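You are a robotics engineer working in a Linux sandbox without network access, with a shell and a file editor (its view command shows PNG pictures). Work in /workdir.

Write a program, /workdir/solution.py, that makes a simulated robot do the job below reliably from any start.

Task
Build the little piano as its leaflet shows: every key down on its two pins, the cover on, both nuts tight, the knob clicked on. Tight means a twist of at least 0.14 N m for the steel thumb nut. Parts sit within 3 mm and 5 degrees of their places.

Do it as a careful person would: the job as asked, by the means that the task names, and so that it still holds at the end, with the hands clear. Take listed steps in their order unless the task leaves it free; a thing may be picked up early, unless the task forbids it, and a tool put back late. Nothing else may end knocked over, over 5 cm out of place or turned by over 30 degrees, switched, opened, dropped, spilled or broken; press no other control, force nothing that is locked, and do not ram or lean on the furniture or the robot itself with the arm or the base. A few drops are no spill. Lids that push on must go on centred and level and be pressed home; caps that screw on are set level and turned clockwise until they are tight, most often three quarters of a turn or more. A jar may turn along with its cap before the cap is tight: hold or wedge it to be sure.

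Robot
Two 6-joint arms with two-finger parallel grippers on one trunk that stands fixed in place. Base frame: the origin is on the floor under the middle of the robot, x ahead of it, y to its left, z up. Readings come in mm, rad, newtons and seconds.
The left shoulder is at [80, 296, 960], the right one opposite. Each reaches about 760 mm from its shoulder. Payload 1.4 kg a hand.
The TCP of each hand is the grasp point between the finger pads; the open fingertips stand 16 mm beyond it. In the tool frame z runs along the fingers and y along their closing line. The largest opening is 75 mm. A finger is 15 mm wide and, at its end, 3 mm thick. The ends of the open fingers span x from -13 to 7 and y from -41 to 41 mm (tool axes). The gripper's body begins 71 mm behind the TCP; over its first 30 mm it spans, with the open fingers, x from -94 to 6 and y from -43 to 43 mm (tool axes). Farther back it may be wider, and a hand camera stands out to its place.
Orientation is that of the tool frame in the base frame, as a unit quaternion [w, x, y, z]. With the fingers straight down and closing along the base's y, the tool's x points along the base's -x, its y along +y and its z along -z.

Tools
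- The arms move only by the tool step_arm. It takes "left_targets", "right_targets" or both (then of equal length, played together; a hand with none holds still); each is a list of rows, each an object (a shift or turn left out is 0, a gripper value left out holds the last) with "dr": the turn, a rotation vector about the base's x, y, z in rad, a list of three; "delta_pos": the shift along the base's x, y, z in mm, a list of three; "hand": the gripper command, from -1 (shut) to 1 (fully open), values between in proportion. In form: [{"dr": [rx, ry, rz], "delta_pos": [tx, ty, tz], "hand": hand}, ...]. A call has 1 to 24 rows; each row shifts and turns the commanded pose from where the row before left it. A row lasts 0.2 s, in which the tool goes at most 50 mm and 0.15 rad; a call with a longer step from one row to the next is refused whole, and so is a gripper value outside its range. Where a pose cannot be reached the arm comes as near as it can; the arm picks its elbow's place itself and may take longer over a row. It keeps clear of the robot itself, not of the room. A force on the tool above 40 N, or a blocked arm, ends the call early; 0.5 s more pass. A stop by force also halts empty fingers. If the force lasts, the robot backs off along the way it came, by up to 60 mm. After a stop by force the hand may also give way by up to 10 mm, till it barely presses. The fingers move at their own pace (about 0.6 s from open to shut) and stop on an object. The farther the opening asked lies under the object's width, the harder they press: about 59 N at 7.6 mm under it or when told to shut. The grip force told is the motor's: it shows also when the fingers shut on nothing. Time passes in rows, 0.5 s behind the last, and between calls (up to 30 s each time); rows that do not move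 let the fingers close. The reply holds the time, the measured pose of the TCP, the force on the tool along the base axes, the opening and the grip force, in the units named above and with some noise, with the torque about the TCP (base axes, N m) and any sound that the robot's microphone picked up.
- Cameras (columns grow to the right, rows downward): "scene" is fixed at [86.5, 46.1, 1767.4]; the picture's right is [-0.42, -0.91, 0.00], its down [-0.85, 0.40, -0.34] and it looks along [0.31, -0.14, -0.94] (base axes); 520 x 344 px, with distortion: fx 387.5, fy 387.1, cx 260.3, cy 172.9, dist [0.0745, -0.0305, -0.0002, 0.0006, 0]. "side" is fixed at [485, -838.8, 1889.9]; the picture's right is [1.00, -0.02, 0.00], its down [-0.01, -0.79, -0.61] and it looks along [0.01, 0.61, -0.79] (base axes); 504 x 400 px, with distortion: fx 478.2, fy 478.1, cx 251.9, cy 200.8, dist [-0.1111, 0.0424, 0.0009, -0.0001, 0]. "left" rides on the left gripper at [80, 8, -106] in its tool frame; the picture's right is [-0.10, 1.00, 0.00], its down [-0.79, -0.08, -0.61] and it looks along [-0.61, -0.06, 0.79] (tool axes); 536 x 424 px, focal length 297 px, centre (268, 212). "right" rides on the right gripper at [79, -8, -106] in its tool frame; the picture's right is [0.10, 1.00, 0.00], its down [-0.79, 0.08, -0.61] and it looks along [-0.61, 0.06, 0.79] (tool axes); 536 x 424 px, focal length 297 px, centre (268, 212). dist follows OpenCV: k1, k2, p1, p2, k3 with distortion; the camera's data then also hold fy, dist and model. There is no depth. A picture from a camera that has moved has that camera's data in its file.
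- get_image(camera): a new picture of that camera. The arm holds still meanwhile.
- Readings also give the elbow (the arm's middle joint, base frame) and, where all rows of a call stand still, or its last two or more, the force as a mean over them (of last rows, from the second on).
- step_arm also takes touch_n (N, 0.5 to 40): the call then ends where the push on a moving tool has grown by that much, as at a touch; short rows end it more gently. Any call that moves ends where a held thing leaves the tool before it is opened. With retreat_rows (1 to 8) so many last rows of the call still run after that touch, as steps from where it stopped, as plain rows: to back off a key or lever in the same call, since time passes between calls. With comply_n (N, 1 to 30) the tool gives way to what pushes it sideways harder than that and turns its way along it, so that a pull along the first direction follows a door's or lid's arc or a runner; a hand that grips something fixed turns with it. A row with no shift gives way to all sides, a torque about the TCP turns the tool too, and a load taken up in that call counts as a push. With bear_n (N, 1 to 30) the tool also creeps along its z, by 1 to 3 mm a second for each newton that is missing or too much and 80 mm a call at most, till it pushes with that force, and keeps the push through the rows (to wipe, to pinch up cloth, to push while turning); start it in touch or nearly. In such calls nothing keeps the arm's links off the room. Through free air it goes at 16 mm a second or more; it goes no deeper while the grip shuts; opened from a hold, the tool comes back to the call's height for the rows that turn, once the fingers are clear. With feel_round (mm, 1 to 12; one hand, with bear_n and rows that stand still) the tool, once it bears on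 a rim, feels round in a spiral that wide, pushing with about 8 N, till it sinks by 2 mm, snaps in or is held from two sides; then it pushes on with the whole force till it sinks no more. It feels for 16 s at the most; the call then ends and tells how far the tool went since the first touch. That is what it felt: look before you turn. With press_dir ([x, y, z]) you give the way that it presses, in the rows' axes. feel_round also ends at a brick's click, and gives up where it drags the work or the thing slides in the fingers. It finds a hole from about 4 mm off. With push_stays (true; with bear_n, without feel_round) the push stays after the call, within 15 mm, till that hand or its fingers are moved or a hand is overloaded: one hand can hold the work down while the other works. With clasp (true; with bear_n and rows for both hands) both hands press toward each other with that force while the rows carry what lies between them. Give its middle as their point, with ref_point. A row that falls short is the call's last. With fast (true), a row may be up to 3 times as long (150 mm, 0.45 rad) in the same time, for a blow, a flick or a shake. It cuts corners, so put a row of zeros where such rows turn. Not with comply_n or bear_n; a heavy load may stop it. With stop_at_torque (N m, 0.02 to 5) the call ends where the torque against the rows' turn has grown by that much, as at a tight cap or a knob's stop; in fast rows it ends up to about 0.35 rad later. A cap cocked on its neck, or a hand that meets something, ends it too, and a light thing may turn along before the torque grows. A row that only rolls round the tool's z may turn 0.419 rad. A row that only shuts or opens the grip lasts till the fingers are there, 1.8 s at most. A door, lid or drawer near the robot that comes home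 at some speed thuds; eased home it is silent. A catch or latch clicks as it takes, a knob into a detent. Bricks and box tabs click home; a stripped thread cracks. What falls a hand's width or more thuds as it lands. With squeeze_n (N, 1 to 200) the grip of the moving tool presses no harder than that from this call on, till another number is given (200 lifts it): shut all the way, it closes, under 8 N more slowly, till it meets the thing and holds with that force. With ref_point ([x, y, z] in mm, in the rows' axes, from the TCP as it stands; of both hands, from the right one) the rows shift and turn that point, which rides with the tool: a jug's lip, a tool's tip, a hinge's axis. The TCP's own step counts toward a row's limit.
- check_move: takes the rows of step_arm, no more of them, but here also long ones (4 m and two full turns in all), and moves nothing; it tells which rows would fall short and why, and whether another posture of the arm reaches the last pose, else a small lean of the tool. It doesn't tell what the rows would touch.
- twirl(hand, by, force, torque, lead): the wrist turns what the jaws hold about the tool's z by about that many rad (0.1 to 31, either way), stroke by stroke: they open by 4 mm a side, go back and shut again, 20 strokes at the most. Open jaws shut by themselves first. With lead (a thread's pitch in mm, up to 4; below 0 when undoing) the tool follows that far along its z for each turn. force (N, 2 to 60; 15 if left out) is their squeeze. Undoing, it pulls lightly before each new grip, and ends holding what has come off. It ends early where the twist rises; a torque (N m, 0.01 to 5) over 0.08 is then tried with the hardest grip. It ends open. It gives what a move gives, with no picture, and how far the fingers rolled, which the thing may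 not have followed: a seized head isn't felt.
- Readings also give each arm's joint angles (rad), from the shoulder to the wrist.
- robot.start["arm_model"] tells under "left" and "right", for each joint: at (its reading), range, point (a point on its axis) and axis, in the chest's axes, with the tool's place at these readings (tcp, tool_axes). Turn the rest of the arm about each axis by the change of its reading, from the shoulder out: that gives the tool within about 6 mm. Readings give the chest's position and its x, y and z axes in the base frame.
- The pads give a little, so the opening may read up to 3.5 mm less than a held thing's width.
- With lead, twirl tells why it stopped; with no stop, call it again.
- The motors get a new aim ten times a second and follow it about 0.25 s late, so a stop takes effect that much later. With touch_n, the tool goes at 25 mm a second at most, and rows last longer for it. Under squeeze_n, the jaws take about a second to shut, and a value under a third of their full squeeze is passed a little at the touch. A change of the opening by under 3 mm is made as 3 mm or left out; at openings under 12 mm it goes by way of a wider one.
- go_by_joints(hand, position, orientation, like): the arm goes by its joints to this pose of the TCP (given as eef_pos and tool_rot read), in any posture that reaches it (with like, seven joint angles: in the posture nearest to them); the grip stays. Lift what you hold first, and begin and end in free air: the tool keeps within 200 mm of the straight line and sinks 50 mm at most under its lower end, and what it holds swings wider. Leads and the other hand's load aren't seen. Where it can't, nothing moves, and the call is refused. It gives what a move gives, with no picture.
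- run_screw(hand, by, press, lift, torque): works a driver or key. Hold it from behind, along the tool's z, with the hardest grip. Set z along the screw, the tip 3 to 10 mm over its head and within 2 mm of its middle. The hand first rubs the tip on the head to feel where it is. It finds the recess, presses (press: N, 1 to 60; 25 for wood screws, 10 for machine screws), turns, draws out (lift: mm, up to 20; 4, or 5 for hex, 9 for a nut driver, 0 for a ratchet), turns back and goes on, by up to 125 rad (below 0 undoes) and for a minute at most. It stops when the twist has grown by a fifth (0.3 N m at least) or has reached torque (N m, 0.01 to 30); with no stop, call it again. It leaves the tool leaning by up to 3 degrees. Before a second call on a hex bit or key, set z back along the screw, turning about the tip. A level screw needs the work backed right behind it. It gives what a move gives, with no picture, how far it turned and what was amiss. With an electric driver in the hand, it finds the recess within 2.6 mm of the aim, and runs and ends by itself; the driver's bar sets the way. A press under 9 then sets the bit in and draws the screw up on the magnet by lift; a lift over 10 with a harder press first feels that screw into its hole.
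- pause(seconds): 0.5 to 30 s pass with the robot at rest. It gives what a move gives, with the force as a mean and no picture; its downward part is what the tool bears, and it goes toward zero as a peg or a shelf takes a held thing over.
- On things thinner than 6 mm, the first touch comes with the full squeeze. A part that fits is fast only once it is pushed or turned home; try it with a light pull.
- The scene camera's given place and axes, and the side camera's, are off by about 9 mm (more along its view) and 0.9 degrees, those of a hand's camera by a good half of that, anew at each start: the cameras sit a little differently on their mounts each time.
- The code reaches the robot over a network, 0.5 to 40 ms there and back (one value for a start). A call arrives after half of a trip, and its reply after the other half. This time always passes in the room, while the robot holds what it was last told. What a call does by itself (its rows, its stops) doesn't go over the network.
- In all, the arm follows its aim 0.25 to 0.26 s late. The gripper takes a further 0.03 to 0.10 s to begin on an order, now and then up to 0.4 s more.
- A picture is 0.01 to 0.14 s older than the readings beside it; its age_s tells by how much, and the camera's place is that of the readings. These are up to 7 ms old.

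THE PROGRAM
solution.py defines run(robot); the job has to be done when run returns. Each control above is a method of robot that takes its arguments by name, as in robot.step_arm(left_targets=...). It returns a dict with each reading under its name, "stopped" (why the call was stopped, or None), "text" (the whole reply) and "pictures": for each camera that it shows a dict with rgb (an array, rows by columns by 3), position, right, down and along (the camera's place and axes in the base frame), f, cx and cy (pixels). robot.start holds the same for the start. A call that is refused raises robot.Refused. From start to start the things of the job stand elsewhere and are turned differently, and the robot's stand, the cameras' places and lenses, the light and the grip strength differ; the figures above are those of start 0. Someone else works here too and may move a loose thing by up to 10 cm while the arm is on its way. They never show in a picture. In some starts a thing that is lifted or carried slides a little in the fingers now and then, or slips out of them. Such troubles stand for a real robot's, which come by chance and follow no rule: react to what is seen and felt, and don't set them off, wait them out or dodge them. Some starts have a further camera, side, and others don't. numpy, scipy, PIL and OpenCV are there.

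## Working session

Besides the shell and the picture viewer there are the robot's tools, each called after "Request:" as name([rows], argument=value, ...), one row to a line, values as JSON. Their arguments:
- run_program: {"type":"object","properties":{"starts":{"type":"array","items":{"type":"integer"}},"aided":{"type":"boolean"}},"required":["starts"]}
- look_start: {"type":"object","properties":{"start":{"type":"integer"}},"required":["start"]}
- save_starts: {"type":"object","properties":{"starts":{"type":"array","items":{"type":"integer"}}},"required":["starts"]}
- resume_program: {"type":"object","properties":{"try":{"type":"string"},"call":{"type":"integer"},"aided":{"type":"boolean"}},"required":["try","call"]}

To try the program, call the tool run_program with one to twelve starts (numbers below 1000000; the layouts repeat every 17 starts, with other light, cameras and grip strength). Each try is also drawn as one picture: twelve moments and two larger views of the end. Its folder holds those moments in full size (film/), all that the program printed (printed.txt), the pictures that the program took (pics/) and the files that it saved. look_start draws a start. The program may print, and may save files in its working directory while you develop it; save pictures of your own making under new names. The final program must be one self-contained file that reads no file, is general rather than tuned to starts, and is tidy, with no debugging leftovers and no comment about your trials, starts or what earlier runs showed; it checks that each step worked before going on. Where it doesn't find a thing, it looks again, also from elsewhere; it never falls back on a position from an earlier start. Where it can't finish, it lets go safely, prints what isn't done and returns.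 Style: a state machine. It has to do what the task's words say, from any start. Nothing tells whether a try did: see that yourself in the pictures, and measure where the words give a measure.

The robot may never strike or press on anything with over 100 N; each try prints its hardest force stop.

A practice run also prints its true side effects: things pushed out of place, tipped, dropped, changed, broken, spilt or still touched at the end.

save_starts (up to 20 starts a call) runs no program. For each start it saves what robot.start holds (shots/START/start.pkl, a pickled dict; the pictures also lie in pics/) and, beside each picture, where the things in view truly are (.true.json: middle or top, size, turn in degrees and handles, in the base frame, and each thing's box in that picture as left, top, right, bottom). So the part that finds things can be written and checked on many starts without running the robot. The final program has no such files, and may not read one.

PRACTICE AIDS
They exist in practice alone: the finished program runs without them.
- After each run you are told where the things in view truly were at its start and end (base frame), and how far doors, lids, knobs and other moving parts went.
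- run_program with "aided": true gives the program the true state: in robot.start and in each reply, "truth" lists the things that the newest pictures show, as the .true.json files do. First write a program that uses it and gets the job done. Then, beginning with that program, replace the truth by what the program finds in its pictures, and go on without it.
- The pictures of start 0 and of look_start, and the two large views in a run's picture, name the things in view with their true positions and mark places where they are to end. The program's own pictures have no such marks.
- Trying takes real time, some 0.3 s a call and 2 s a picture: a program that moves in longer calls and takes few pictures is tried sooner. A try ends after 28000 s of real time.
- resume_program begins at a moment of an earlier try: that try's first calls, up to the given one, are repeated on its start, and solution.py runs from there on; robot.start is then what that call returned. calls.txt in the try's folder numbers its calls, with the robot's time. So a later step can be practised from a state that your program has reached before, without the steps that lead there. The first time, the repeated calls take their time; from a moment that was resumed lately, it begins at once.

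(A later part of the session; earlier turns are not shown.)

```bash
cd /workdir && cat src/c_vision.py src/d_belief.py
```

```text
# --------------------------------------------------------------------------
# Seeing: shapes are laid over a picture and moved till their edges fit it
# --------------------------------------------------------------------------
Fit = namedtuple("Fit", "pose root target support holes seen")
DIRECTIONS = 16


def camera_pose(picture):
    axes = np.array([picture[key] for key in ("right", "down", "along")], float).T
    return pose(picture["position"], Rotation.from_matrix(axes).as_matrix())


def behind_boxes(points, eye, boxes, margin):
    """Which points the boxes, grown by the margin, hide from the eye."""
    if not len(boxes):
        return np.zeros(len(points), bool)
    ray = (eye - points)[:, None]
    ray = np.where(np.abs(ray) < 1e-9, 1e-9, ray)
    a = (boxes[:, 0] - margin - points[:, None]) / ray
    b = (boxes[:, 1] + margin - points[:, None]) / ray
    enter, leave = np.minimum(a, b).max(2), np.maximum(a, b).min(2)
    return ((leave > np.maximum(enter, 0)) & (enter < 1)).any(1)


class Lens:
    """A pinhole camera and the pixels that its gripper leaves free."""

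    def __init__(self, picture):
        self.focal = picture["f"]
        self.centre = np.array([picture["cx"], picture["cy"]]) - 0.5
        self.free = np.zeros(picture["rgb"].shape[:2], np.uint8)
        self.free[4:-4, 4:-4] = 1

    def project(self, points):
        return points[..., :2] / np.maximum(points[..., 2:], 1.0) * self.focal + self.centre

    def pixels(self, uv):
        height, width = self.free.shape
        uv = (uv + 0.5).astype(int)
        return np.clip(uv[..., 1], 0, height - 1), np.clip(uv[..., 0], 0, width - 1)

    def shows(self, points):
        return self.free[self.pixels(self.project(points))] > 0

    def mask_gripper(self, mount, width, margin=2, fingers=True):
        outlines = [np.array([(7, y, z) for y, z in ((-90, -59), (90, -59), (90, -120), (-90, -120))])]
        outlines += finger_outlines(width) if fingers else []
        mask = np.zeros_like(self.free)
        for outline in outlines:
            uv = self.project(carry(inv(mount), outline))
            cv2.fillPoly(mask, [np.round(uv).astype(np.int32)], 1)
        disc = cv2.getStructuringElement(cv2.MORPH_ELLIPSE, (2 * margin + 1,) * 2)
        self.free = self.free & (1 - cv2.dilate(mask, disc))


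class View(Lens):
    """A picture, freed of distortion, with its edge maps and tints."""

    def __init__(self, picture):
        super().__init__(picture)
        rgb = picture["rgb"]
        if picture.get("dist") is not None:
            matrix = np.diag([self.focal, self.focal, 1.0])
            matrix[:2, 2] = self.centre
            given = matrix.copy()
            given[1, 1] = picture.get("fy", self.focal)
            source = cv2.initUndistortRectifyMap(given, np.array(picture["dist"], float), None, matrix,
                                                 rgb.shape[1::-1], cv2.CV_32FC1)
            rgb = cv2.remap(rgb, *source, cv2.INTER_CUBIC)
            self.free = self.free & cv2.remap(self.free, *source, cv2.INTER_NEAREST)
        self.rgb = rgb.astype(np.float32)
        planes = [self.rgb.mean(2), self.rgb[..., 0] - self.rgb[..., 1]]
        self.planes = [cv2.GaussianBlur(plane, (0, 0), 0.6) for plane in planes]
        self.faint = [2.5 + 0.02 * cv2.blur(planes[0], (5, 5)), np.full_like(planes[1], 5.0)]
        self.maps, self.tints = {}, None

    def edge_maps(self, reach):
        """For each contrast and direction, how strong an edge lies within reach of a pixel."""
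        if reach not in self.maps:
            if reach:
                size = (2 * reach + 1,) * 2
                self.maps[reach] = np.array([cv2.blur(cv2.dilate(m, np.ones(size, np.uint8)), size)
                                             for m in self.edge_maps(0)])
            else:
                light, red = map(self.directed_edges, self.planes, self.faint)
                self.maps[0] = np.concatenate([light, np.maximum(light[:8], light[8:]), red])
        return self.maps[reach]

    @staticmethod
    def directed_edges(plane, faint):
        plane = cv2.GaussianBlur(plane, (0, 0), 0.6)
        size, angle = cv2.cartToPolar(*(cv2.Sobel(plane, -1, *d, scale=1 / 8) for d in ((1, 0), (0, 1))))
        strength = (255 * size ** 2 / (size ** 2 + faint ** 2)).astype(np.uint8)
        angle = (angle * (256 / (2 * math.pi))).astype(np.int32).astype(np.uint8)
        return np.array([strength * (angle - np.uint8((16 * k - 13) % 256) < 26)
                         for k in range(DIRECTIONS)])

    def edge_strength(self, reach, uv, normal, contrast):
        k = np.round(np.arctan2(normal[..., 1], normal[..., 0]) * DIRECTIONS / (2 * math.pi)).astype(int)
        layer = np.choose(contrast, [k % 16, (k + 8) % 16, 16 + k % 8, 24 + k % 16])
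        return self.edge_maps(reach)[(layer, *self.pixels(uv))] / 255

    def nearest_edges(self, uv, normal, contrast, reach):
        """Along each normal: the distance to the best edge within reach, and its strength."""
        steps = np.arange(-reach - 1, reach + 1.01, 0.25)
        grid = (uv[:, None, None] + steps[:, None, None] * normal[:, None, None]
                + np.array([-1, 0, 1])[:, None] * (normal[:, ::-1] * (1, -1))[:, None, None])
        grid = grid.reshape(len(uv), -1, 2).astype(np.float32)
        light, red = (cv2.remap(plane, grid, None, cv2.INTER_CUBIC).reshape(len(uv), -1, 3).mean(2)
                      for plane in self.planes)
        profile = np.where(contrast[:, None] == RED, red, light)
        slope = (profile[:, 6:] - profile[:, :-6]) / 1.5
        slope = np.choose(contrast[:, None], [slope, -slope, np.abs(slope), slope])
        a, b, c, steps = slope[:, :-2], slope[:, 1:-1], slope[:, 2:], steps[4:-4]
        peaks = np.where((b >= a) & (b > c), np.maximum(b, 0), 0)
        best = np.arange(len(uv)), (peaks / (1 + (steps / (0.6 * reach)) ** 2)).argmax(1)
        between = 0.5 * (a - c)[best] / np.minimum((a - 2 * b + c)[best], -1e-6)
        faint = np.where(contrast == RED, *(f[self.pixels(uv)] for f in self.faint[::-1]))
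        strength = peaks[best] ** 2 / (peaks[best] ** 2 + faint ** 2)
        return steps[best[1]] + 0.25 * np.clip(between, -1, 1), strength

    def tint(self, name):
        if self.tints is None:
            r, g, b = cv2.split(cv2.GaussianBlur(self.rgb, (0, 0), 0.8) + 5)
            light = (r + g + b) / 3
            small = np.where(self.free, light, np.median(light[self.free > 0]))[::4, ::4]
            around = cv2.medianBlur(np.clip(small, 1, 255).astype(np.uint8), 31)
            around = cv2.resize(around, light.shape[::-1])
            self.tints = {"light": (light > 1.15 * around) & (np.abs(r - b) < 0.25 * light),
                          "shade": light < 0.92 * around,
                          "spot": light < 0.8 * cv2.medianBlur(np.clip(light, 0, 255).astype(np.uint8), 15),
                          "steel": light > 0.62 * around, "wood": r > 1.22 * b,
                          "cream": (light > 1.1 * around) & (r > 1.04 * b) & (r < 1.6 * b),
                          "yellow": (np.minimum(r, g) > 1.3 * b) & (light > around),
                          "pale": cv2.blur(light, (7, 7)) > 0.85 * np.median(small),
                          "red": r > 1.35 * g, "green": g > 1.15 * r}
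        return self.tints[name]

    def trace(self, samples, poses):
        """Where the samples lie for one or many poses in the camera frame."""
        rotation = np.swapaxes(poses[..., :3, :3], -1, -2)
        points = samples[:, :3] @ rotation + poses[..., None, :3, 3]
        tangents, facing, backing = (samples[:, k:k + 3] @ rotation for k in (3, 6, 9))
        to_eye = -unit(points)
        shown = ((facing * to_eye).sum(-1) >= 0.1 * samples[:, 6:9].any(1)) & ((backing * to_eye).sum(-1) <= 0)
        outward = np.cross(tangents, to_eye)
        shown &= (outward ** 2).sum(-1) > 0.04
        points = points + samples[:, 12:13] * unit(outward)
        return points, -unit(outward[..., :2]), shown

    def visible(self, shape, at, others):
        """The samples that show at this pose, and their share of those that might."""
        points, _, shown = self.trace(shape.samples, at)
        if shape.turns:
            shown &= ~behind_boxes(carry(inv(at), points), inv(at)[:3, 3], shape.boxes, -0.7)
        possible = shown.sum()
        shown &= self.shows(points)
        for other, place in others:
            shown[shown] = ~behind_boxes(carry(inv(place), points[shown]), inv(place)[:3, 3], other.boxes, 0.7)
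        return shape.samples[shown], shown.sum() / max(possible, 1)

    def linearise(self, samples, at):
        """Pixels, their normals and how the pixels move with a twist of the shape."""
        points, normal, _ = self.trace(samples, at)
        lens = np.zeros((len(points), 2, 3))
        lens[:, 0, 0] = lens[:, 1, 1] = 1
        lens[:, :, 2] = -points[:, :2] / points[:, 2:]
        shift = (self.focal / points[:, 2, None, None] * lens) @ at[:3, :3]
        motion = np.concatenate([shift, np.cross(samples[:, None, :3], shift)], 2)
        return self.project(points), normal, motion, self.focal / points[:, 2]

    def search(self, shape, guess, spread, others):
        """The pose within the spread (a twist covariance) whose edges meet most in the picture."""
        rng, root = np.random.default_rng(0), np.linalg.cholesky(spread + 1e-12 * np.eye(6))
        cloud, best, jitter = None, np.zeros(6), None
        for reach in (12, 6, 3, 1):
            samples, _ = self.visible(shape, guess @ twist_pose(root @ best), others)
            if len(samples) < 8:
                break
            samples = samples[::1 + len(samples) // 160]
            uv, normal, motion, _ = self.linearise(samples, guess @ twist_pose(root @ best))
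            motion = motion @ root
            stiffness = np.einsum("nik,nil->kl", motion, motion) / len(uv)
            if cloud is None and reach > 1 and np.trace(stiffness) < 2 * reach ** 2:
                continue
            for _ in range(2):
                noise = rng.standard_normal((1000, 6))
                cloud = noise if cloud is None else np.repeat(cloud, 25, 0) + noise @ jitter.T
                moved = uv + np.einsum("nik,mk->mni", motion, cloud - best, optimize=True)
                score = self.edge_strength(reach, moved, normal, samples[:, 13].astype(int)).mean(1)
                cloud = cloud[np.argsort(0.004 * (cloud ** 2).sum(1) - score)[:40]]
                jitter = np.linalg.cholesky(np.linalg.inv(4 * np.eye(6) + 3 * stiffness / reach ** 2))
            best = cloud[0]
        return guess @ twist_pose(root @ best)

    def fit(self, shape, guess, spread, others=()):
        """Fits a shape near its guessed pose; None if too little of it shows.

        The picture holds the twist d away from the fitted pose to root @ d = target.
        """
        at, prior = self.search(shape, guess, spread, others), np.linalg.inv(spread + 1e-12 * np.eye(6))
        for step, reach in enumerate((3.5, 2.5, 2.0, 2.0)):
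            if step % 2 == 0:
                samples, seen = self.visible(shape, at, others)
            if len(samples) < 8:
                return None
            uv, normal, motion, scale = self.linearise(samples, at)
            gap, strength = self.nearest_edges(uv, normal, samples[:, 13].astype(int), reach)
            rows = np.einsum("ni,nik->nk", normal, motion)
            offset, twist = pose_twist(inv(guess) @ at), np.zeros(6)
            for _ in range(4):
                miss = gap - rows @ twist
                weight = strength / (1 + (miss / (0.25 * reach)) ** 2) / (0.4 ** 2 + (0.2 * scale) ** 2)
                information = rows.T @ (weight[:, None] * rows)
                twist = np.linalg.solve(information + prior, rows.T @ (weight * gap) - prior @ offset)
            at = at @ twist_pose(twist)
        miss = gap - rows @ twist
        basis, root = np.linalg.qr(np.sqrt(weight)[:, None] * rows)
        support = strength / (1 + (miss / (0.7 + 0.25 * scale)) ** 4)
        holes = support[np.isin(samples[:, 14], shape.holes)]
        return Fit(at, root, basis.T @ (np.sqrt(weight) * miss), support.mean(),
                   holes.mean() if len(holes) > 4 else 0.5, seen)

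    def propose(self, shape, camera, spots, reach=3, allowed=None):
        """Scores the shape lying flat with its first tinted point at each spot, any way round."""
        (tint, anchor), to_camera = shape.tints[0], inv(camera)
        points = carry(to_camera, np.c_[spots, np.full(len(spots), TABLE + anchor[2])])
        spots = spots[self.shows(points) & self.tint(tint)[self.pixels(self.project(points))]]
        turns = turn(2, np.arange(0, 360, 4 if shape.turns else 360) * DEG)
        rotation = np.tile(turns, (len(spots), 1, 1))
        places = np.repeat(np.c_[spots, np.full(len(spots), TABLE + anchor[2])], len(turns), 0)
        places = places - rotation @ np.array(anchor, float)
        faults = np.zeros(len(places), int)
        for tint, point in shape.tints[1:]:
            points = carry(to_camera, places + rotation @ np.array(point, float))
            faults += ~self.tint(tint)[self.pixels(self.project(points))] & self.shows(points)
            keep = faults <= 2 * (shape is CASE)
            rotation, places, faults = rotation[keep], places[keep], faults[keep]
        poses = pose(places, rotation)
        poses = poses[allowed(poses)] if allowed else poses
        for count, samples in ((1500, shape.samples[::1 + len(shape.samples) // 40]), (300, shape.samples)):
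            scores = [np.zeros(0)]
            for first in range(0, len(poses), 2000):
                points, normal, shown = self.trace(samples, to_camera @ poses[first:first + 2000])
                seen = shown & self.shows(points)
                strength = self.edge_strength(reach, self.project(points), normal, samples[:, 13].astype(int))
                scores.append((strength * seen).sum(1) / (0.7 * seen.sum(1) + 0.3 * shown.sum(1) + 1))
            scores = np.concatenate(scores)
            order = np.argsort(-scores)[:count]
            poses, scores = poses[order], scores[order]
        return poses, scores

    def locate(self, shape, camera, spots, load=(), facing=None):
        """The pose of one large thing that bears a load of parts, or that faces a point; or None."""
        def faces(poses):
            local = inv(poses) @ np.r_[facing, 1]
            return (np.abs(local[:, 0]) < 300) & (local[:, 1] < -40) & (inv(poses)[:, 1, 3] < -300)

        poses, _ = self.propose(shape, camera, spots, 2, None if facing is None else faces)
        spread = spread_of((8, 8, 5), (0.01, 0.01, 0.06))
        fits = [self.fit(shape, at, spread, [(part, at @ seat) for part, seat in load])
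                for at in inv(camera) @ poses[:48:4]]
        fit = max((f for f in fits if f), key=lambda f: f.support * min(f.seen + 0.3, 1), default=None)
        if fit and fit.support > 0.45:
            at = camera @ fit.pose
            return flat_pose(*at[:2, 3], TABLE, yaw_of(at))
        return None

    def candidates(self, shapes, camera, spread, others, tries):
        """Fits of the shapes lying on the table, the best first, with their poses there.

        spread is the camera's twist covariance in the base frame.
        """
        spots = table_spots(camera[:2, 3], 450, 3.0 if shapes[0].turns else 1.5)
        proposals = [(score, shape, at) for shape in shapes for at, score in zip(*self.propose(shape, camera, spots))]
        tried, found = [], []
        for score, shape, at in sorted(proposals, key=lambda p: -p[0]):
            if score < 0.35 or len(tried) >= tries:
                break
            middle = carry(at, shape.middle)
            if any(shape is s and np.linalg.norm(middle - m) < 14 and at[:2, 0] @ x > 0.9 for s, m, x in tried):
                continue
            if any(covers(s, camera @ place, middle, 2) for s, place in others):
                continue
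            tried.append((shape, middle, at[:2, 0]))
            to_part = adjoint(inv(at))
            doubt = to_part @ spread @ to_part.T + flat_spread(shape, 3, 3 * DEG)
            fit = self.fit(shape, inv(camera) @ at, doubt, others)
            if fit:
                found.append((shape, fit))
        return sorted(found, key=lambda f: -merit(f[1]))


def trust(fit):
    """The share of edges that were met; clear holes make up for faint edges."""
    return fit.support + 0.4 * max(fit.holes - max(fit.support, 0.6), 0)


def merit(fit):
    return fit.support + 0.15 * fit.holes + 0.1 * fit.seen


def table_spots(centre, reach, step):
    line = np.arange(-reach, reach, step)
    return np.stack(np.meshgrid(line, line), -1).reshape(-1, 2) + centre


def covers(shape, at, point, margin):
    local = carry(inv(at), point + UP)
    low, high = shape.boxes[:, 0] - margin, shape.boxes[:, 1] + margin
    return ((local > low) & (local < high)).all(1).any()


def flat_spread(shape, shift, angle):
    """The twist covariance of a thing that slides and turns about its middle on the table."""
    about = adjoint(pose(shape.middle))
    return about @ spread_of((shift, shift, 0.2), (0.002, 0.002, angle * shape.turns + 1e-4)) @ about.T


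# --------------------------------------------------------------------------
# One Kalman filter holds the arms' true build and the things' places
# --------------------------------------------------------------------------
class Belief:
    def __init__(self):
        self.mean, self.cov = np.zeros(0), np.zeros((0, 0))
        self.first_mean, self.first_sigma = np.zeros(0), np.zeros(0)

    def allot(self, sigma, mean=0.0):
        """Adds unknowns and returns their indices."""
        index = len(self.mean) + np.arange(len(sigma))
        mean = np.broadcast_to(mean, len(sigma))
        self.mean, self.first_mean = np.r_[self.mean, mean], np.r_[self.first_mean, mean]
        self.first_sigma = np.r_[self.first_sigma, sigma]
        self.cov = np.pad(self.cov, (0, len(sigma)))
        self.cov[index, index] = np.square(sigma)
        return index

    def fade(self, index, kept):
        """Lets unknowns of zero mean drift, keeping only a share of what is known."""
        self.mean[index] *= kept
        self.cov[index] *= kept
        self.cov[:, index] *= kept
        self.cov[index, index] += (1 - kept ** 2) * self.first_sigma[index] ** 2

    def surprise(self, rows, gap):
        return gap @ np.linalg.solve(rows @ self.cov @ rows.T + np.eye(len(gap)), gap)

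    def absorb(self, rows, gap):
        """Takes in readings of unit noise; a surprising one counts for less."""
        noise = max(1.0, self.surprise(rows, gap) / 20) ** 2
        shared = rows @ self.cov
        gain = np.linalg.solve(shared @ rows.T + noise * np.eye(len(gap)), shared).T
        self.mean = self.mean + gain @ gap
        self.cov = self.cov - gain @ shared
        self.cov = (self.cov + self.cov.T) / 2


# Joint readings, and on which side of its play each joint rests (-1..1).
Stance = namedtuple("Stance", "q play")


class ArmModel:
    """Where the tool and the camera truly are for given joint readings."""

    def __init__(self, belief, start, side):
        self.belief = belief
        self.kinematics = Kinematics(start["arm_model"][side], start["chest position"])
        self.given_mount = inv(read_pose(start, side)) @ camera_pose(start["pictures"][side])
        self.offset = belief.allot([3.5 * DEG] * 6)
        self.footing = belief.allot([10, 10, 10, 1.5 * DEG, 1.5 * DEG, 0.1 * DEG])
        self.mounting = belief.allot([4.5] * 3 + [0.55 * DEG] * 3)
        self.play = belief.allot(np.array([8, 3, 3, 4, 8, 8]) * 0.01 * DEG,
                                 np.array([13, 0, 0, 0, 6, 6]) * 0.01 * DEG)
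        self.sag = belief.allot([0.5 * DEG] * 3)
        self.slop = belief.allot([0.08 * DEG, 0.06 * DEG, 0.06 * DEG] + [0.12 * DEG] * 3)
        self.pictured = Stance(np.zeros(6), np.zeros(6))

    def mount(self):
        return self.given_mount @ twist_pose(self.belief.mean[self.mounting])

    def base(self):
        at = self.kinematics.base
        return pose(at) @ twist_pose(self.belief.mean[self.footing]) @ pose(-at)

    def kept(self, q):
        """How much of the slop that the last picture showed still holds at q."""
        return np.exp(-np.linalg.norm(q - self.pictured.q, axis=-1, keepdims=True) / 0.3)

    def levers(self, q):
        frames = self.kinematics.frames(q)
        reach = [np.linalg.norm(f[..., :2, 3] - self.kinematics.base[:2], axis=-1) for f in frames]
        return np.stack([(reach[5] + reach[6]) / 2 - reach[i] for i in (1, 2, 3)], -1) / 400

    def deviation(self, q, play):
        x = self.belief.mean
        out = x[self.offset] - x[self.play] * play + x[self.slop] * self.kept(q)
        out[..., 1:4] += x[self.sag] * self.levers(q)
        return out

    def tool(self, stance):
        return self.base() @ self.kinematics.forward(stance.q + self.deviation(*stance))

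    def angles_for(self, tool, play=0.0):
        """The readings that bring the tool to true poses, and the room that they leave."""
        true = self.kinematics.inverse(inv(self.base()) @ tool)
        q = true - self.deviation(true - self.belief.mean[self.offset], play)
        elbow_room, wrist_room = true[..., 2] - self.kinematics.straight - 0.15, -10 * DEG - true[..., 3]
        return q, np.minimum(self.kinematics.room(q), np.minimum(elbow_room, wrist_room))

    def camera_motion(self, stance):
        """The camera's twist in the base frame for a change of each unknown."""
        frames = self.base() @ np.array(self.kinematics.frames(stance.q + self.deviation(*stance)))
        screws = np.array([adjoint(f)[:, 3 + k] for f, k in zip(frames, Kinematics.AXES)]).T
        out = np.zeros((6, len(self.belief.mean)))
        out[:, self.offset] = out[:, self.slop] = screws
        out[:, self.play] = -screws * stance.play
        out[:, self.sag] = screws[:, 1:4] * self.levers(stance.q)
        out[:, self.footing] = adjoint(self.base() @ pose(self.kinematics.base))
        out[:, self.mounting] = adjoint(frames[6] @ self.mount())
        return out

    def begin_picture(self, stance):
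        moved = np.abs(stance.q - self.pictured.q).max() > 0.0012
        self.belief.fade(self.slop, self.kept(stance.q)[0] * (0.8 if moved else 0.99))
        self.pictured = stance


def read_pose(reply, side):
    w, x, y, z = reply[side + "_tool_rot"]
    return pose(reply[side + "_eef_pos"], Rotation.from_quat([x, y, z, w]).as_matrix())


class Thing:
    """A part of the kit. It lies on the table, is held by an arm or sits on the case."""

    def __init__(self, belief, shape, at, sigma=(30, 30, 0.3)):
        self.belief, self.shape = belief, shape
        self.holder = self.grip = self.carrier = self.seat = None
        self.index = belief.allot(sigma, (*at[:2, 3], yaw_of(at)))
        self.sightings = self.misses = 0
        self.failed_holds = []

    @property
    def pose(self):
        if self.holder:
            return self.holder.tool @ self.grip
        if self.carrier:
            return self.carrier.pose @ self.seat
        x, y, yaw = self.belief.mean[self.index]
        return flat_pose(x, y, TABLE, yaw)

    @property
    def middle(self):
        return carry(self.pose, self.shape.middle)

    @property
    def loose(self):
        return not (self.holder or self.carrier)

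    def motion(self):
        """Its twist in the base frame for a change of each unknown."""
        if self.carrier:
            return self.carrier.motion()
        out = np.zeros((6, len(self.belief.mean)))
        out[:, self.index] = adjoint(pose(self.pose[:3, 3]))[:, [0, 1, 5]]
        return out

    def doubt(self, shift, angle):
        """Allows for the thing having been moved by about so much."""
        self.belief.cov[self.index, self.index] += np.square([shift, shift, angle])

    def lay(self, at, shift, angle):
        self.holder = self.carrier = None
        self.belief.fade(self.index, 0.0)
        self.belief.mean[self.index] = *at[:2, 3], yaw_of(at)
        self.belief.cov[self.index, self.index] = np.square([shift, shift, angle])


def sighting_rows(model, stance, thing):
    """Where the camera should see the thing, and how that twists with each unknown."""
    at = thing.pose
    rows = adjoint(inv(at)) @ (thing.motion() - model.camera_motion(stance))
    return inv(model.tool(stance) @ model.mount()) @ at, rows


def sighting_equation(model, stance, thing, fit):
    """A fit of a thing (of the fingers, for None) as a reading for the filter."""
    if thing is None:
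        expected, rows = inv(model.mount()), np.zeros((6, len(model.belief.mean)))
        rows[:, model.mounting] = -adjoint(model.mount())
        wobble = spread_of(0.3, 0.25 * DEG)
    else:
        expected, rows = sighting_rows(model, stance, thing)
        wobble = spread_of(0.04, 0.03 * DEG) if thing.shape is CASE else spread_of(0.3, 0.35 * DEG)
    noise = np.linalg.cholesky(np.eye(6) + fit.root @ wobble @ fit.root.T)
    gap = fit.target - fit.root @ pose_twist(inv(fit.pose) @ expected)
    return np.linalg.solve(noise, fit.root @ rows), np.linalg.solve(noise, gap)


def spread_of(shift, angle):
    return np.diag(np.r_[np.broadcast_to(shift, 3), np.broadcast_to(angle, 3)] ** 2.0)


def replay(belief, shots):
    """Runs the filter over the shots again, linearised about its present mean."""
    about, equations = belief.mean.copy(), []
    for model, stance, sightings in shots:
        about[model.slop] = 0
    belief.mean = about.copy()
    for model, stance, sightings in shots:
        equations.append([sighting_equation(model, stance, *s) for s in sightings])
    belief.mean, belief.cov = belief.first_mean.copy(), np.diag(belief.first_sigma ** 2)
    for (model, stance, _), shot in zip(shots, equations):
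        model.begin_picture(stance)
        for rows, gap in shot:
            belief.absorb(rows, gap - rows @ (belief.mean - about))
```

```bash
cd /workdir && cat src/e_arm.py src/f_world.py
```

```text
# --------------------------------------------------------------------------
# An arm: true poses in, rows for step_arm out
# --------------------------------------------------------------------------
OPEN, SHUT = 75.0, 4.0
ROW_SHIFT, ROW_TURN = 45.0, 0.14
FULL_SQUEEZE = 200


class Trouble(Exception):
    """A step did not work."""


class Lost(Trouble):
    def __init__(self, thing):
        super().__init__(f"the {thing.shape.name} is not where it was")
        self.thing = thing


class Dropped(Trouble):
    def __init__(self, thing):
        super().__init__(f"the {thing.shape.name} slipped out of the fingers")
        self.thing = thing


def tool_spheres(width):
    """Centres and radii that fill the fingers, the gripper's body and the camera."""
    spheres = []
    for z, count in ((14, 3), (9, 4), (3, 5), (-5, 5), (-15, 5), (-32, 4), (-55, 3)):
        thickness = np.interp(-z, -FINGER[4:7, 2], FINGER[4:7, 1])
        for x in np.linspace(6, max(-7 - 0.9 * max(12 - z, 0), -80), count):
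            spheres += [(x, side * (width / 2 + y), z, 0) for side in (1, -1) for y in (0, thickness)]
    spheres += [(x, y, -86, 16) for x in (-80, -44, -8) for y in (-40, 0, 40)]
    return np.array(spheres + [(-44, 0, -130, 38), (80, 0, -108, 22), (40, 0, -112, 12)], float)


class Arm:
    def __init__(self, robot, belief, side):
        self.robot, self.side = robot, side
        self.model = ArmModel(belief, robot.start, side)
        self.kinematics = self.model.kinematics
        self.lens = Lens(robot.start["pictures"][side])
        self.stance = Stance(self.kinematics.inverse(read_pose(robot.start, side)), np.zeros(6))
        self.sounds = ""
        self.read(robot.start)
        self.aim = self.stance.q
        self.held, self.held_width, self.first_grip, self.seat_yaw = None, 0.0, None, 0.0

    @property
    def tool(self):
        return self.model.tool(self.stance)

    @property
    def camera(self):
        return self.tool @ self.model.mount()

    def read(self, reply):
        q = self.kinematics.inverse(read_pose(reply, self.side))
        self.stance = Stance(q, np.clip(self.stance.play + (q - self.stance.q) / (0.15 * DEG), -1, 1))
        self.width = reply[self.side + "_width"]
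        self.force = np.array(reply.get(self.side + "_mean force", reply[self.side + "_wrist_force"]))
        self.torque = np.array(reply[self.side + "_wrist_torque"])
        self.sounds += str(reply.get("heard") or "")
        self.reply = reply

    def take(self, thing, grip):
        self.held, self.held_width, self.first_grip, self.sounds = thing, self.width, grip, ""
        thing.holder, thing.grip, thing.carrier = self, grip, None

    def load(self):
        return carry(self.held.grip, self.held.shape.rim()) if self.held else ()

    def spheres(self, q, width, load=()):
        """The hand, points of its load and the wrist as spheres where a stack of readings puts them."""
        local = np.vstack([tool_spheres(width), np.c_[np.reshape(load, (-1, 3)), np.zeros(len(load))]])
        frames = self.kinematics.frames(q)
        hand = carry(frames[6], local[:, :3])
        wrist = [frames[3][:, :3, 3], frames[5][:, :3, 3], (frames[4] @ (45, 0, 0, 1))[:, :3]]
        return np.concatenate([hand, np.stack(wrist, 1)], 1), np.r_[local[:, 3], 50, 45, 42]

    def rows_through(self, angles):
        """Rows from the aim through the given joint angles, none of them too long."""
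        rows, last = [], self.aim
        for q in angles:
            for count in itertools.count(1):
                poses = self.kinematics.forward(np.linspace(last, q, count + 1))
                steps = [(b[:3, 3] - a[:3, 3], rot_log(b[:3, :3] @ a[:3, :3].T)) for a, b in zip(poses, poses[1:])]
                if all(np.linalg.norm(s) < ROW_SHIFT and np.linalg.norm(r) < ROW_TURN for s, r in steps):
                    break
            rows += [{"delta_pos": s.tolist(), "dr": r.tolist()} for s, r in steps]
            last = q
        return rows

    def play(self, angles, width=None, rest=0, **options):
        """Runs through joint angles, then rests for some rows; False if it was cut short."""
        rows = self.rows_through(angles) + [{"delta_pos": [0, 0, 0]} for _ in range(rest)]
        if width is not None:
            rows[0]["hand"] = float(np.clip(2 * width / OPEN - 1, -1, 1))
        for first in range(0, len(rows), 24):
            self.read(self.robot.step_arm(**{self.side + "_targets": rows[first:first + 24]}, **options))
            cut_short = self.reply["stopped"] or "short" in self.reply["text"] or "reach" in self.reply["text"]
            if cut_short:
                self.read(self.robot.pause(seconds=0.5))
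                self.aim = self.stance.q
            if self.held and self.width < self.held_width - 4:
                self.aim = self.stance.q
                raise Dropped(self.held)
            if cut_short:
                return False
        self.aim = angles[-1] if len(angles) else self.aim
        return True

    def set_width(self, width, **options):
        return self.play([], width, rest=2, **options)

    def line_to(self, goal, step, start=None):
        """Joint angles along the straight line to a true pose, about step mm apart."""
        start = self.tool if start is None else start
        shift, spin = goal[:3, 3] - start[:3, 3], rot_log(goal[:3, :3] @ start[:3, :3].T)
        count = max(1, math.ceil((np.linalg.norm(shift) + 150 * np.linalg.norm(spin)) / step))
        shares = np.arange(1, count + 1) / count
        poses = pose(start[:3, 3] + shares[:, None] * shift, [rot_exp(s * spin) @ start[:3, :3] for s in shares])
        side = self.stance.play
        for _ in range(2):
            angles, _ = self.model.angles_for(poses, side)
            side = np.clip(self.stance.play + (angles - self.stance.q) / (0.3 * DEG), -1, 1)
        return list(angles)

    def move(self, goal, step=15.0, **options):
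        return self.play(self.line_to(goal, step), **options)

    def rise(self, height, step=15.0, **options):
        return self.move(shifted(self.tool, height * UP), step, **options)

    def glide(self, goal, step=2.0, **options):
        """Moves to a true pose, the aim keeping its lead over the arm."""
        lead = self.aim - self.stance.q
        return self.play([q + lead for q in self.line_to(goal, step)], **{"rest": 1, **options})

    def sway(self, shifts, spins=None, about=None, **options):
        """Leads the aim through shifts and turns (about a point), each counted from where it is now."""
        aim = self.kinematics.forward(self.aim)
        spins = np.zeros_like(shifts) if spins is None else spins
        turns = np.array([rot_exp(spin) for spin in spins])
        lever = NOWHERE if about is None else self.tool[:3, 3] - about
        aims = pose(aim[:3, 3] + shifts + turns @ lever - lever, turns @ aim[:3, :3])
        return self.play(list(self.kinematics.inverse(aims)), **{"rest": 1, **options})

    def nudge(self, shift, spin=NOWHERE, **options):
        return self.sway(np.array([shift], float), [spin], **options)

    def orbit(self, radius):
        """Stirs the aim round in a spiral, out to the radius and back."""
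        angles = np.arange(1, 23) * 0.85
        radii = radius * np.minimum(np.linspace(0.45, 1.1, 22), np.linspace(7, 0, 22))
        return self.sway(radii[:, None] * turn(2, angles)[:, :, 0])

    def rock(self, about, angle):
        """Turns the aim to and fro about an upright axis."""
        angles = angle * np.sin(np.linspace(0, 2 * math.pi, 13)[1:])
        return self.sway(np.zeros((12, 3)), angles[:, None] * UP, about)

    def give(self, force):
        """How far under the tool the aim must lie for the soft joints to press with a force."""
        reach = np.linalg.norm((self.tool[:3, 3] - self.kinematics.base)[:2])
        return force * max(reach, 380) ** 2 / 88000

    @property
    def lead(self):
        """How far the aim lies beyond the tool."""
        aim, tool = self.kinematics.forward(np.array([self.aim, self.stance.q]))
        return (aim - tool)[:3, 3]

    def descend(self, goal, engaged=0.0, lead=7.0):
        """Sinks to a true pose in small steps, steering down to `engaged` mm over it; False if held up."""
        for count in range(45):
            error = (goal - self.tool)[:3, 3]
            free = -error[2] - engaged
            if error[2] > -0.7 or self.lead[2] < -lead:
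                break
            fall = np.clip((free if free > 0 else -error[2]) / 4, 1.3, 4)
            if 0 < free < 4 and np.linalg.norm(error[:2]) > 0.6 and count < 25:
                fall = 0.4
            gain = 0.5 if free > -0.5 else 0.0
            self.nudge(np.r_[gain * error[:2], -fall], 0.4 * gain * rot_log(goal[:3, :3] @ self.tool[:3, :3].T))
        return (self.tool - goal)[2, 3] < 1.5

    def relax(self):
        """Takes the aim back to where the tool is, so that it presses on nothing."""
        self.play([self.stance.q], rest=1)


# --------------------------------------------------------------------------
# The bench: what is known of it, looking at it, and moving over it
# --------------------------------------------------------------------------
STOCK = {KEY_C: 2, KEY_D: 3, KEY_E: 2, KEY_TOP: 1, BLACK: 5, COVER: 1, NUT: 2, KNOB: 1}
TRAVEL_HEIGHT = TABLE + 100
# The room round the robot's beam and shoulders that the arms keep out of.
TRUNK = Shape("trunk", [(-120, -432, 772, 166, 432, 852), (-120, 234, 850, 110, 366, 1000),
                        (-120, -366, 850, 110, -234, 1000)])


def box_distance(points, boxes):
    excess = np.maximum(boxes[:, 0] - points[..., None, :], points[..., None, :] - boxes[:, 1])
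    return (np.linalg.norm(np.maximum(excess, 0), axis=-1) + np.minimum(excess.max(-1), 0)).min(-1)


def gaps_to(solids, centres, radii):
    """For each row of spheres, the least gap (up to 40 mm) to any of the solids."""
    gaps = np.full(len(centres), 40.0)
    for shape, at in solids:
        low, high = shape.boxes[:, 0].min(0), shape.boxes[:, 1].max(0)
        local = carry(inv(at), centres)
        rows, columns = np.nonzero((np.abs(local - (low + high) / 2) - (high - low) / 2).max(-1) < radii + 40)
        np.minimum.at(gaps, rows, box_distance(local[rows, columns], shape.boxes) - radii[columns])
    return gaps


class Bench:
    def __init__(self, robot):
        self.robot, self.belief = robot, Belief()
        self.arms = [Arm(robot, self.belief, side) for side in ("left", "right")]
        self.case, self.leaflet, self.parts, self.hints = None, None, [], []
        self.fixed_cameras = [name for name in ("scene", "side") if name in robot.start["pictures"]]
        self.scene, self.scene_error = None, np.eye(4)
        self.shots, self.rng = [], np.random.default_rng(0)

    @property
    def things(self):
        return [self.case] + self.parts

    def solids(self, without=()):
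        return [(t.shape, t.pose) for t in self.things if t and t not in without]

    def fixtures(self):
        return [] if self.leaflet is None else [(LEAFLET, self.scene_error @ self.leaflet)]

    def clearance(self, arm, tools, width, solids=(), load=()):
        """For true tool poses: joint room, the gap to the fixtures and the gap to the solids."""
        q, room = arm.model.angles_for(tools)
        wide, near = np.full(len(tools), -1.0), np.full(len(tools), -1.0)
        within = room > 0
        as_read, radii = arm.spheres(q[within], width, load)
        centres = carry(tools[within] @ inv(arm.kinematics.forward(q[within])), as_read)
        over_table = (centres[..., 2] - radii - TABLE)[:, radii > 0].min(1)
        wide[within] = np.min([over_table, gaps_to([(TRUNK, np.eye(4))], as_read, radii),
                               gaps_to(self.fixtures() + [(TRUNK, pose((-10, 0, 0)))], centres, radii)], 0)
        near[within] = gaps_to(solids, centres, radii)
        return room, wide, near

    # ---- moving ----------------------------------------------------------
    def park(self, arm):
        heading = 0.45 if arm.side == "left" else -0.45
        spot = arm.kinematics.base + turn(2, heading) @ (250, 0, 40)
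        if np.linalg.norm(arm.tool[:3, 3] - spot) > 30:
            self.fly(arm, pose(spot, tool_turn(heading, 12 * DEG)))

    def travel(self, arm, goal, width=None):
        for other in self.arms:
            if other is not arm:
                self.park(other)
        self.fly(arm, goal, width)

    def lifted(self, arm, tool, height):
        """Joint angles straight over a pose, as near to the height as the arm reaches."""
        heights = np.linspace(0, max(height - tool[2, 3], 0), 6)
        q, room = arm.model.angles_for(np.array([shifted(tool, h * UP) for h in heights]))
        return q[:max(1, np.argmin(np.r_[np.minimum.accumulate(room[1:]) > 0.02, False]) + 1)]

    def fly(self, arm, goal, width=None):
        """Goes up, over to the goal by the clearest of a few routes, and down to it."""
        up, down = self.lifted(arm, arm.tool, TRAVEL_HEIGHT), self.lifted(arm, goal, TRAVEL_HEIGHT)
        if np.linalg.norm(pose_twist(inv(arm.tool) @ goal) * [1, 1, 1, 150, 150, 150]) < 25:
            up, down = up[:1], down[:1]
        drawn_in = [self.drawn_in(arm, q) for q in (up[-1], down[-1])]
        best = None
        for k, via in enumerate(([], drawn_in[:1], drawn_in[1:], drawn_in)):
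            route = self.route(arm, [up[-1]] + via + [down[-1]])
            tools = arm.model.tool(Stance(route, 0.0))
            room, wide, near = self.clearance(arm, tools, arm.width, self.solids([arm.held]), arm.load())
            merit = min(min(wide.min(), near.min() + 10), 20) - 2 * k
            if best is None or merit > best[0]:
                best = merit, route
            if merit >= 20 - 2 * k:
                break
        path = list(up[2::2]) + list(best[1]) + list(down[::-1][1:])
        if not arm.play(path, width, rest=2):
            raise Trouble(f"the {arm.side} arm was stopped on its way")
        arm.aim = arm.aim + 0.25 * (arm.stance.q - arm.aim)

    @staticmethod
    def drawn_in(arm, q):
        home = arm.kinematics.inverse(pose(arm.kinematics.base + (340, 0, -20), tool_turn(0)))
        return np.r_[np.clip(q[0], -1.0, 1.0), home[1:5], q[5]]

    @staticmethod
    def route(arm, stops):
        """Eased joint angles through the stops that never sag under the lower end."""
        path = [stops[0]]
        for a, b in zip(stops, stops[1:]):
            ends = arm.kinematics.forward(np.array([a, b]))
            count = math.ceil(max(np.linalg.norm(ends[0, :3, 3] - ends[1, :3, 3]) / 26, np.abs(b - a).max() / 0.09, 1))
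            shares = np.linspace(0, 1, count + 1)[1:, None]
            q = a + shares ** 2 * (3 - 2 * shares) * (b - a)
            poses = arm.kinematics.forward(q)
            poses[:, 2, 3] = np.maximum(poses[:, 2, 3], ends[:, 2, 3].min())
            raised = arm.kinematics.inverse(poses)
            path += list(np.where(arm.kinematics.room(raised)[:, None] > 0, raised, q))

    # ---- looking ---------------------------------------------------------
    def photograph(self, arm, fingers=True):
        view = View(self.robot.get_image(camera=arm.side)["pictures"][arm.side])
        view.mask_gripper(arm.model.mount(), arm.width, 2 if fingers else 8, fingers)
        arm.model.begin_picture(arm.stance)
        if self.shots is not None:
            self.shots.append((arm.model, arm.stance, []))
        return view

    def hiding(self, camera, without=()):
        return [(shape, inv(camera) @ at) for shape, at in self.solids(without) + self.fixtures()]

    def note(self, arm, thing, fit):
        self.belief.absorb(*sighting_equation(arm.model, arm.stance, thing, fit))
        if self.shots is not None:
            self.shots[-1][2].append((thing, fit))

    def sight(self, arm, view, thing, shift=0.7, angle=0.7 * DEG):
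        """Fits a thing near where it is believed to be; None if it is hardly in view."""
        expected, rows = sighting_rows(arm.model, arm.stance, thing)
        others = self.hiding(arm.camera, [thing])
        if np.linalg.norm(carry(expected, thing.shape.middle)) > (650 if thing is self.case else 420):
            return None
        if view.visible(thing.shape, expected, others)[1] < (0.12 if thing is self.case else 0.45):
            return None
        spread = 1.5 * rows @ self.belief.cov @ rows.T + flat_spread(thing.shape, shift, angle)
        return view.fit(thing.shape, expected, spread, others)

    def look(self, arm, view=None):
        """Takes a picture and updates all that lies in it; returns it and who was confirmed."""
        view, seen = view or self.photograph(arm), []
        eye = arm.camera[:3, 3]
        for thing in sorted((t for t in self.things if t.loose),
                            key=lambda t: (t is not self.case, np.linalg.norm(t.middle - eye))):
            fit, enough = self.sight(arm, view, thing), 0.55 if thing is self.case else 0.62
            if fit and trust(fit) < enough + 0.06:
                wider = self.sight(arm, view, thing, 4, 4 * DEG)
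                fit = wider if wider and trust(wider) > trust(fit) + 0.1 else fit
            if fit and trust(fit) > enough:
                if thing.shape in WHITES and thing.sightings < 3 and fit.seen > 0.8:
                    fit = self.identify(arm, view, thing, fit)
                if self.belief.surprise(*sighting_equation(arm.model, arm.stance, thing, fit)) > 30:
                    gap = pose_twist(inv(thing.pose) @ arm.camera @ fit.pose)
                    thing.doubt(np.linalg.norm(gap[:2]), abs(gap[5]))
                self.note(arm, thing, fit)
                thing.sightings, thing.misses = thing.sightings + 1, 0
                seen.append(thing)
            elif fit and fit.seen > 0.7:
                thing.misses += 1
        return view, seen

    def identify(self, arm, view, key, fit):
        """Tries the other kinds of white key, also end for end, and keeps what fits best."""
        half_turn = pose(2 * key.shape.middle, turn(2, math.pi))
        others, best = self.hiding(arm.camera, [key]), (merit(fit) + 0.03, key.shape, fit)
        for shape, at in itertools.product(WHITES, (fit.pose, fit.pose @ half_turn)):
            rival = view.fit(shape, at, flat_spread(shape, 1, 0.5 * DEG) + spread_of(0.3, 0.002), others)
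            if rival and merit(rival) > best[0]:
                best = merit(rival), shape, rival
        if best[2] is not fit:
            key.shape, key.sightings = best[1], 0
            key.lay(arm.camera @ best[2].pose, 10, 10 * DEG)
        return best[2]

    def discover(self, arm, view):
        """Adds the unknown parts that lie in the picture; those seen in part become hints."""
        self.parts = [t for t in self.parts if not t.loose or t.misses < 2]
        motion = arm.model.camera_motion(arm.stance)
        spread = motion @ self.belief.cov @ motion.T
        for shapes, tries in ((WHITES, 28), ((BLACK,), 10), ((COVER,), 4), ((NUT,), 6), ((KNOB,), 4)):
            if not set(shapes) & set(self.missing()):
                continue
            for shape, fit in view.candidates(shapes, arm.camera, spread, self.hiding(arm.camera), tries):
                at = arm.camera @ fit.pose
                points = carry(at, [shape.middle] + [(x, y, 0) for _, (x, y, _) in shape.tints])
                taken = any(covers(s, place, p, 0) for s, place in self.solids() + self.fixtures() for p in points)
                if taken or fit.seen < 0.3 or trust(fit) < 0.6:
                    continue
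                near = np.linalg.norm(points[0] - arm.camera[:3, 3]) < 400
                if trust(fit) > 0.68 and fit.seen > 0.8 and fit.holes > 0.25 and near:
                    self.parts.append(Thing(self.belief, shape, at))
                    self.note(arm, self.parts[-1], fit)
                elif trust(fit) > 0.66 or shape is COVER:
                    self.hints.append((shape, at))

    def missing(self):
        known = [t.shape for t in self.parts if t.sightings or not t.loose]
        return [shape for shape, count in STOCK.items() if known.count(shape) < count]

    def find_case(self):
        """Finds the case, and the first time also the leaflet, with a fixed camera."""
        for arm in self.arms:
            self.park(arm)
        for name in self.fixed_cameras:
            picture = self.robot.get_image(camera=name)["pictures"][name]
            view, camera = View(picture), camera_pose(picture)
            seated = [t for t in self.parts if t.carrier]
            case = view.locate(CASE, camera, table_spots((450, 0), 550, 6), [(t.shape, t.seat) for t in seated])
            if case is not None and self.leaflet is None:
                self.leaflet = view.locate(LEAFLET, camera, table_spots(case[:2, 3], 420, 8), (), case[:3, 3])
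                self.scene = view.tint("wood"), Lens(picture), camera
            if case is not None and self.leaflet is not None:
                self.case = Thing(self.belief, CASE, self.scene_error @ case, (15, 15, 0.03))
                for thing in seated:
                    thing.carrier = self.case
                return case
        raise Trouble("the case and its leaflet are not in sight")

    def on_table(self, points):
        """Which points the fixed camera does not show as the wood of the floor or of other furniture."""
        wood, lens, camera = self.scene
        local = carry(inv(self.scene_error @ camera), points)
        return ~(wood[lens.pixels(lens.project(local))] & lens.shows(local))

    def viewpoints(self, arm, around, heights, count=4000):
        """Clear, reachable poses at random around a point."""
        spots = np.c_[around[:2] + self.rng.uniform(-300, 300, (count, 2)), TABLE + self.rng.uniform(*heights, count)]
        heading = np.arctan2(*(spots - arm.kinematics.base)[:, 1::-1].T)
        yaw, pitch, roll = self.rng.uniform((-1.7, -0.6, -0.4), (1.7, 0.7, 0.4), (count, 3)).T
        tools = pose(spots, tool_turn(heading + yaw, pitch, roll))
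        ahead = carry(inv(self.fixtures()[0][1]), spots)[:, 1] < -30
        tools = tools[(arm.model.angles_for(tools)[1] > 0.15) & (np.abs(heading) < 1.35) & ahead][:700]
        return tools[self.clearance(arm, tools, OPEN)[1] > 39]

    @staticmethod
    def in_view(arm, tools, points, width):
        """For each tool pose, how finely (px per mm) the camera shows each point; 0 if not."""
        lens, cameras = copy.copy(arm.lens), tools @ arm.model.mount()
        lens.mask_gripper(arm.model.mount(), width, 12)
        local = (points - cameras[:, None, :3, 3]) @ cameras[:, :3, :3]
        distance = np.linalg.norm(local, axis=-1)
        steepness = (cameras[:, None, 2, 3] - points[:, 2]) / distance
        return lens.shows(local) * steepness * lens.focal / distance

    def calibrate(self, arm):
        """Learns the arm's true build from views of the case and of its own fingers."""
        model, belief, good = arm.model, self.belief, 0
        for _ in range(14):
            marks = carry(self.case.pose, [(x, y, 15) for x in np.linspace(-122, 108, 5) for y in (-6, 35, 80, 128)])
            width = OPEN if good < 4 else SHUT
            tools = self.viewpoints(arm, self.case.middle, (140, 220) if good < 2 else (100, 200))
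            detail = np.minimum(self.in_view(arm, tools, marks, width), 0.9 if good < 2 else 1.5).mean(1)
            if len(tools) == 0 or detail.max() < 0.15:
                break
            order = np.argsort(-detail)[:8 if good < 2 else 70]
            self.travel(arm, max(tools[order[detail[order] > 0.5 * detail.max()]], key=lambda t: self.news(arm, t)), width)
            view = self.photograph(arm, fingers=False)
            to_tool = adjoint(model.mount())
            spread = belief.cov[np.ix_(model.mounting, model.mounting)] + spread_of(1, 0.005)
            fit = view.fit(finger_shape(arm.width), inv(model.mount()), to_tool @ spread @ to_tool.T)
            if width == OPEN and fit and fit.support > 0.6:
                self.note(arm, None, fit)
            view.mask_gripper(model.mount(), arm.width)
            good += self.case in self.look(arm, view)[1]
            replay(belief, self.shots)
            if good == 7:
                break
            if self.case.misses >= 2:
                self.find_case()
        return good >= 4

    def news(self, arm, tool):
        """How uncertain the camera's place is at a pose, and so how much a picture there tells."""
        _, rows = sighting_rows(arm.model, Stance(arm.model.angles_for(tool)[0], np.zeros(6)), self.case)
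        return np.linalg.slogdet(rows @ self.belief.cov @ rows.T + spread_of(0.3, 0.003))[1]

    def survey(self, centre, reach=330.0, views=30):
        """Looks over the table, around the centre first, till no part is missing."""
        cells = table_spots(self.case.middle[:2], 560, 35)
        cells = np.c_[cells, np.full(len(cells), TABLE)]
        ahead = carry(inv(self.fixtures()[0][1]), cells)[:, 1]
        cells = cells[(cells[:, 0] > 140) & (ahead < 90) & (ahead > -560)]
        cells = cells[[not covers(CASE, self.case.pose, cell, 0) for cell in cells]]
        weight = np.exp(-(np.linalg.norm(cells - centre, axis=1) / reach) ** 2) + 0.02
        weight *= np.where(self.on_table(cells), 1, 0.05)
        patches = cells[:, None] + [(0, 0, 0), (25, 25, 0), (25, -25, 0), (-25, 25, 0), (-25, -25, 0)]
        arm, hinted = None, [np.zeros(3)]
        for _ in range(views):
            missing = self.missing()
            if not missing:
                break
            hints = [(t.shape, t.pose) for t in self.parts if t.loose and not t.sightings] + self.hints
            for shape, at in hints:
                points = carry(at, np.vstack([shape.middle, shape.outline(12)]))
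                if np.linalg.norm(hinted - points[0], axis=1).min() > 25:
                    hinted.append(points[0])
                    patches, weight = np.concatenate([patches, points[None]]), np.r_[weight, 12 if shape in missing else 2]
            self.hints, options = [], []
            for one in self.arms:
                around = patches[self.rng.choice(len(weight), p=weight ** 2 / (weight ** 2).sum()), 0]
                tools = self.viewpoints(one, around, (80, 210))
                detail = self.in_view(one, tools, patches.reshape(-1, 3), SHUT).reshape(len(tools), len(patches), 5)
                gains = np.clip(2.5 * (detail.mean(2) - 0.5), 0, 1) * (detail > 0).all(2)
                options += [(gain @ weight * (1.3 if one is arm else 1), one, tool, gain) for tool, gain in zip(tools, gains)]
            if options:
                _, arm, tool, gain = max(options, key=lambda option: option[0])
                self.travel(arm, tool, SHUT)
                self.discover(arm, self.look(arm)[0])
                weight *= 1 - 0.85 * gain
        return not self.missing()
```

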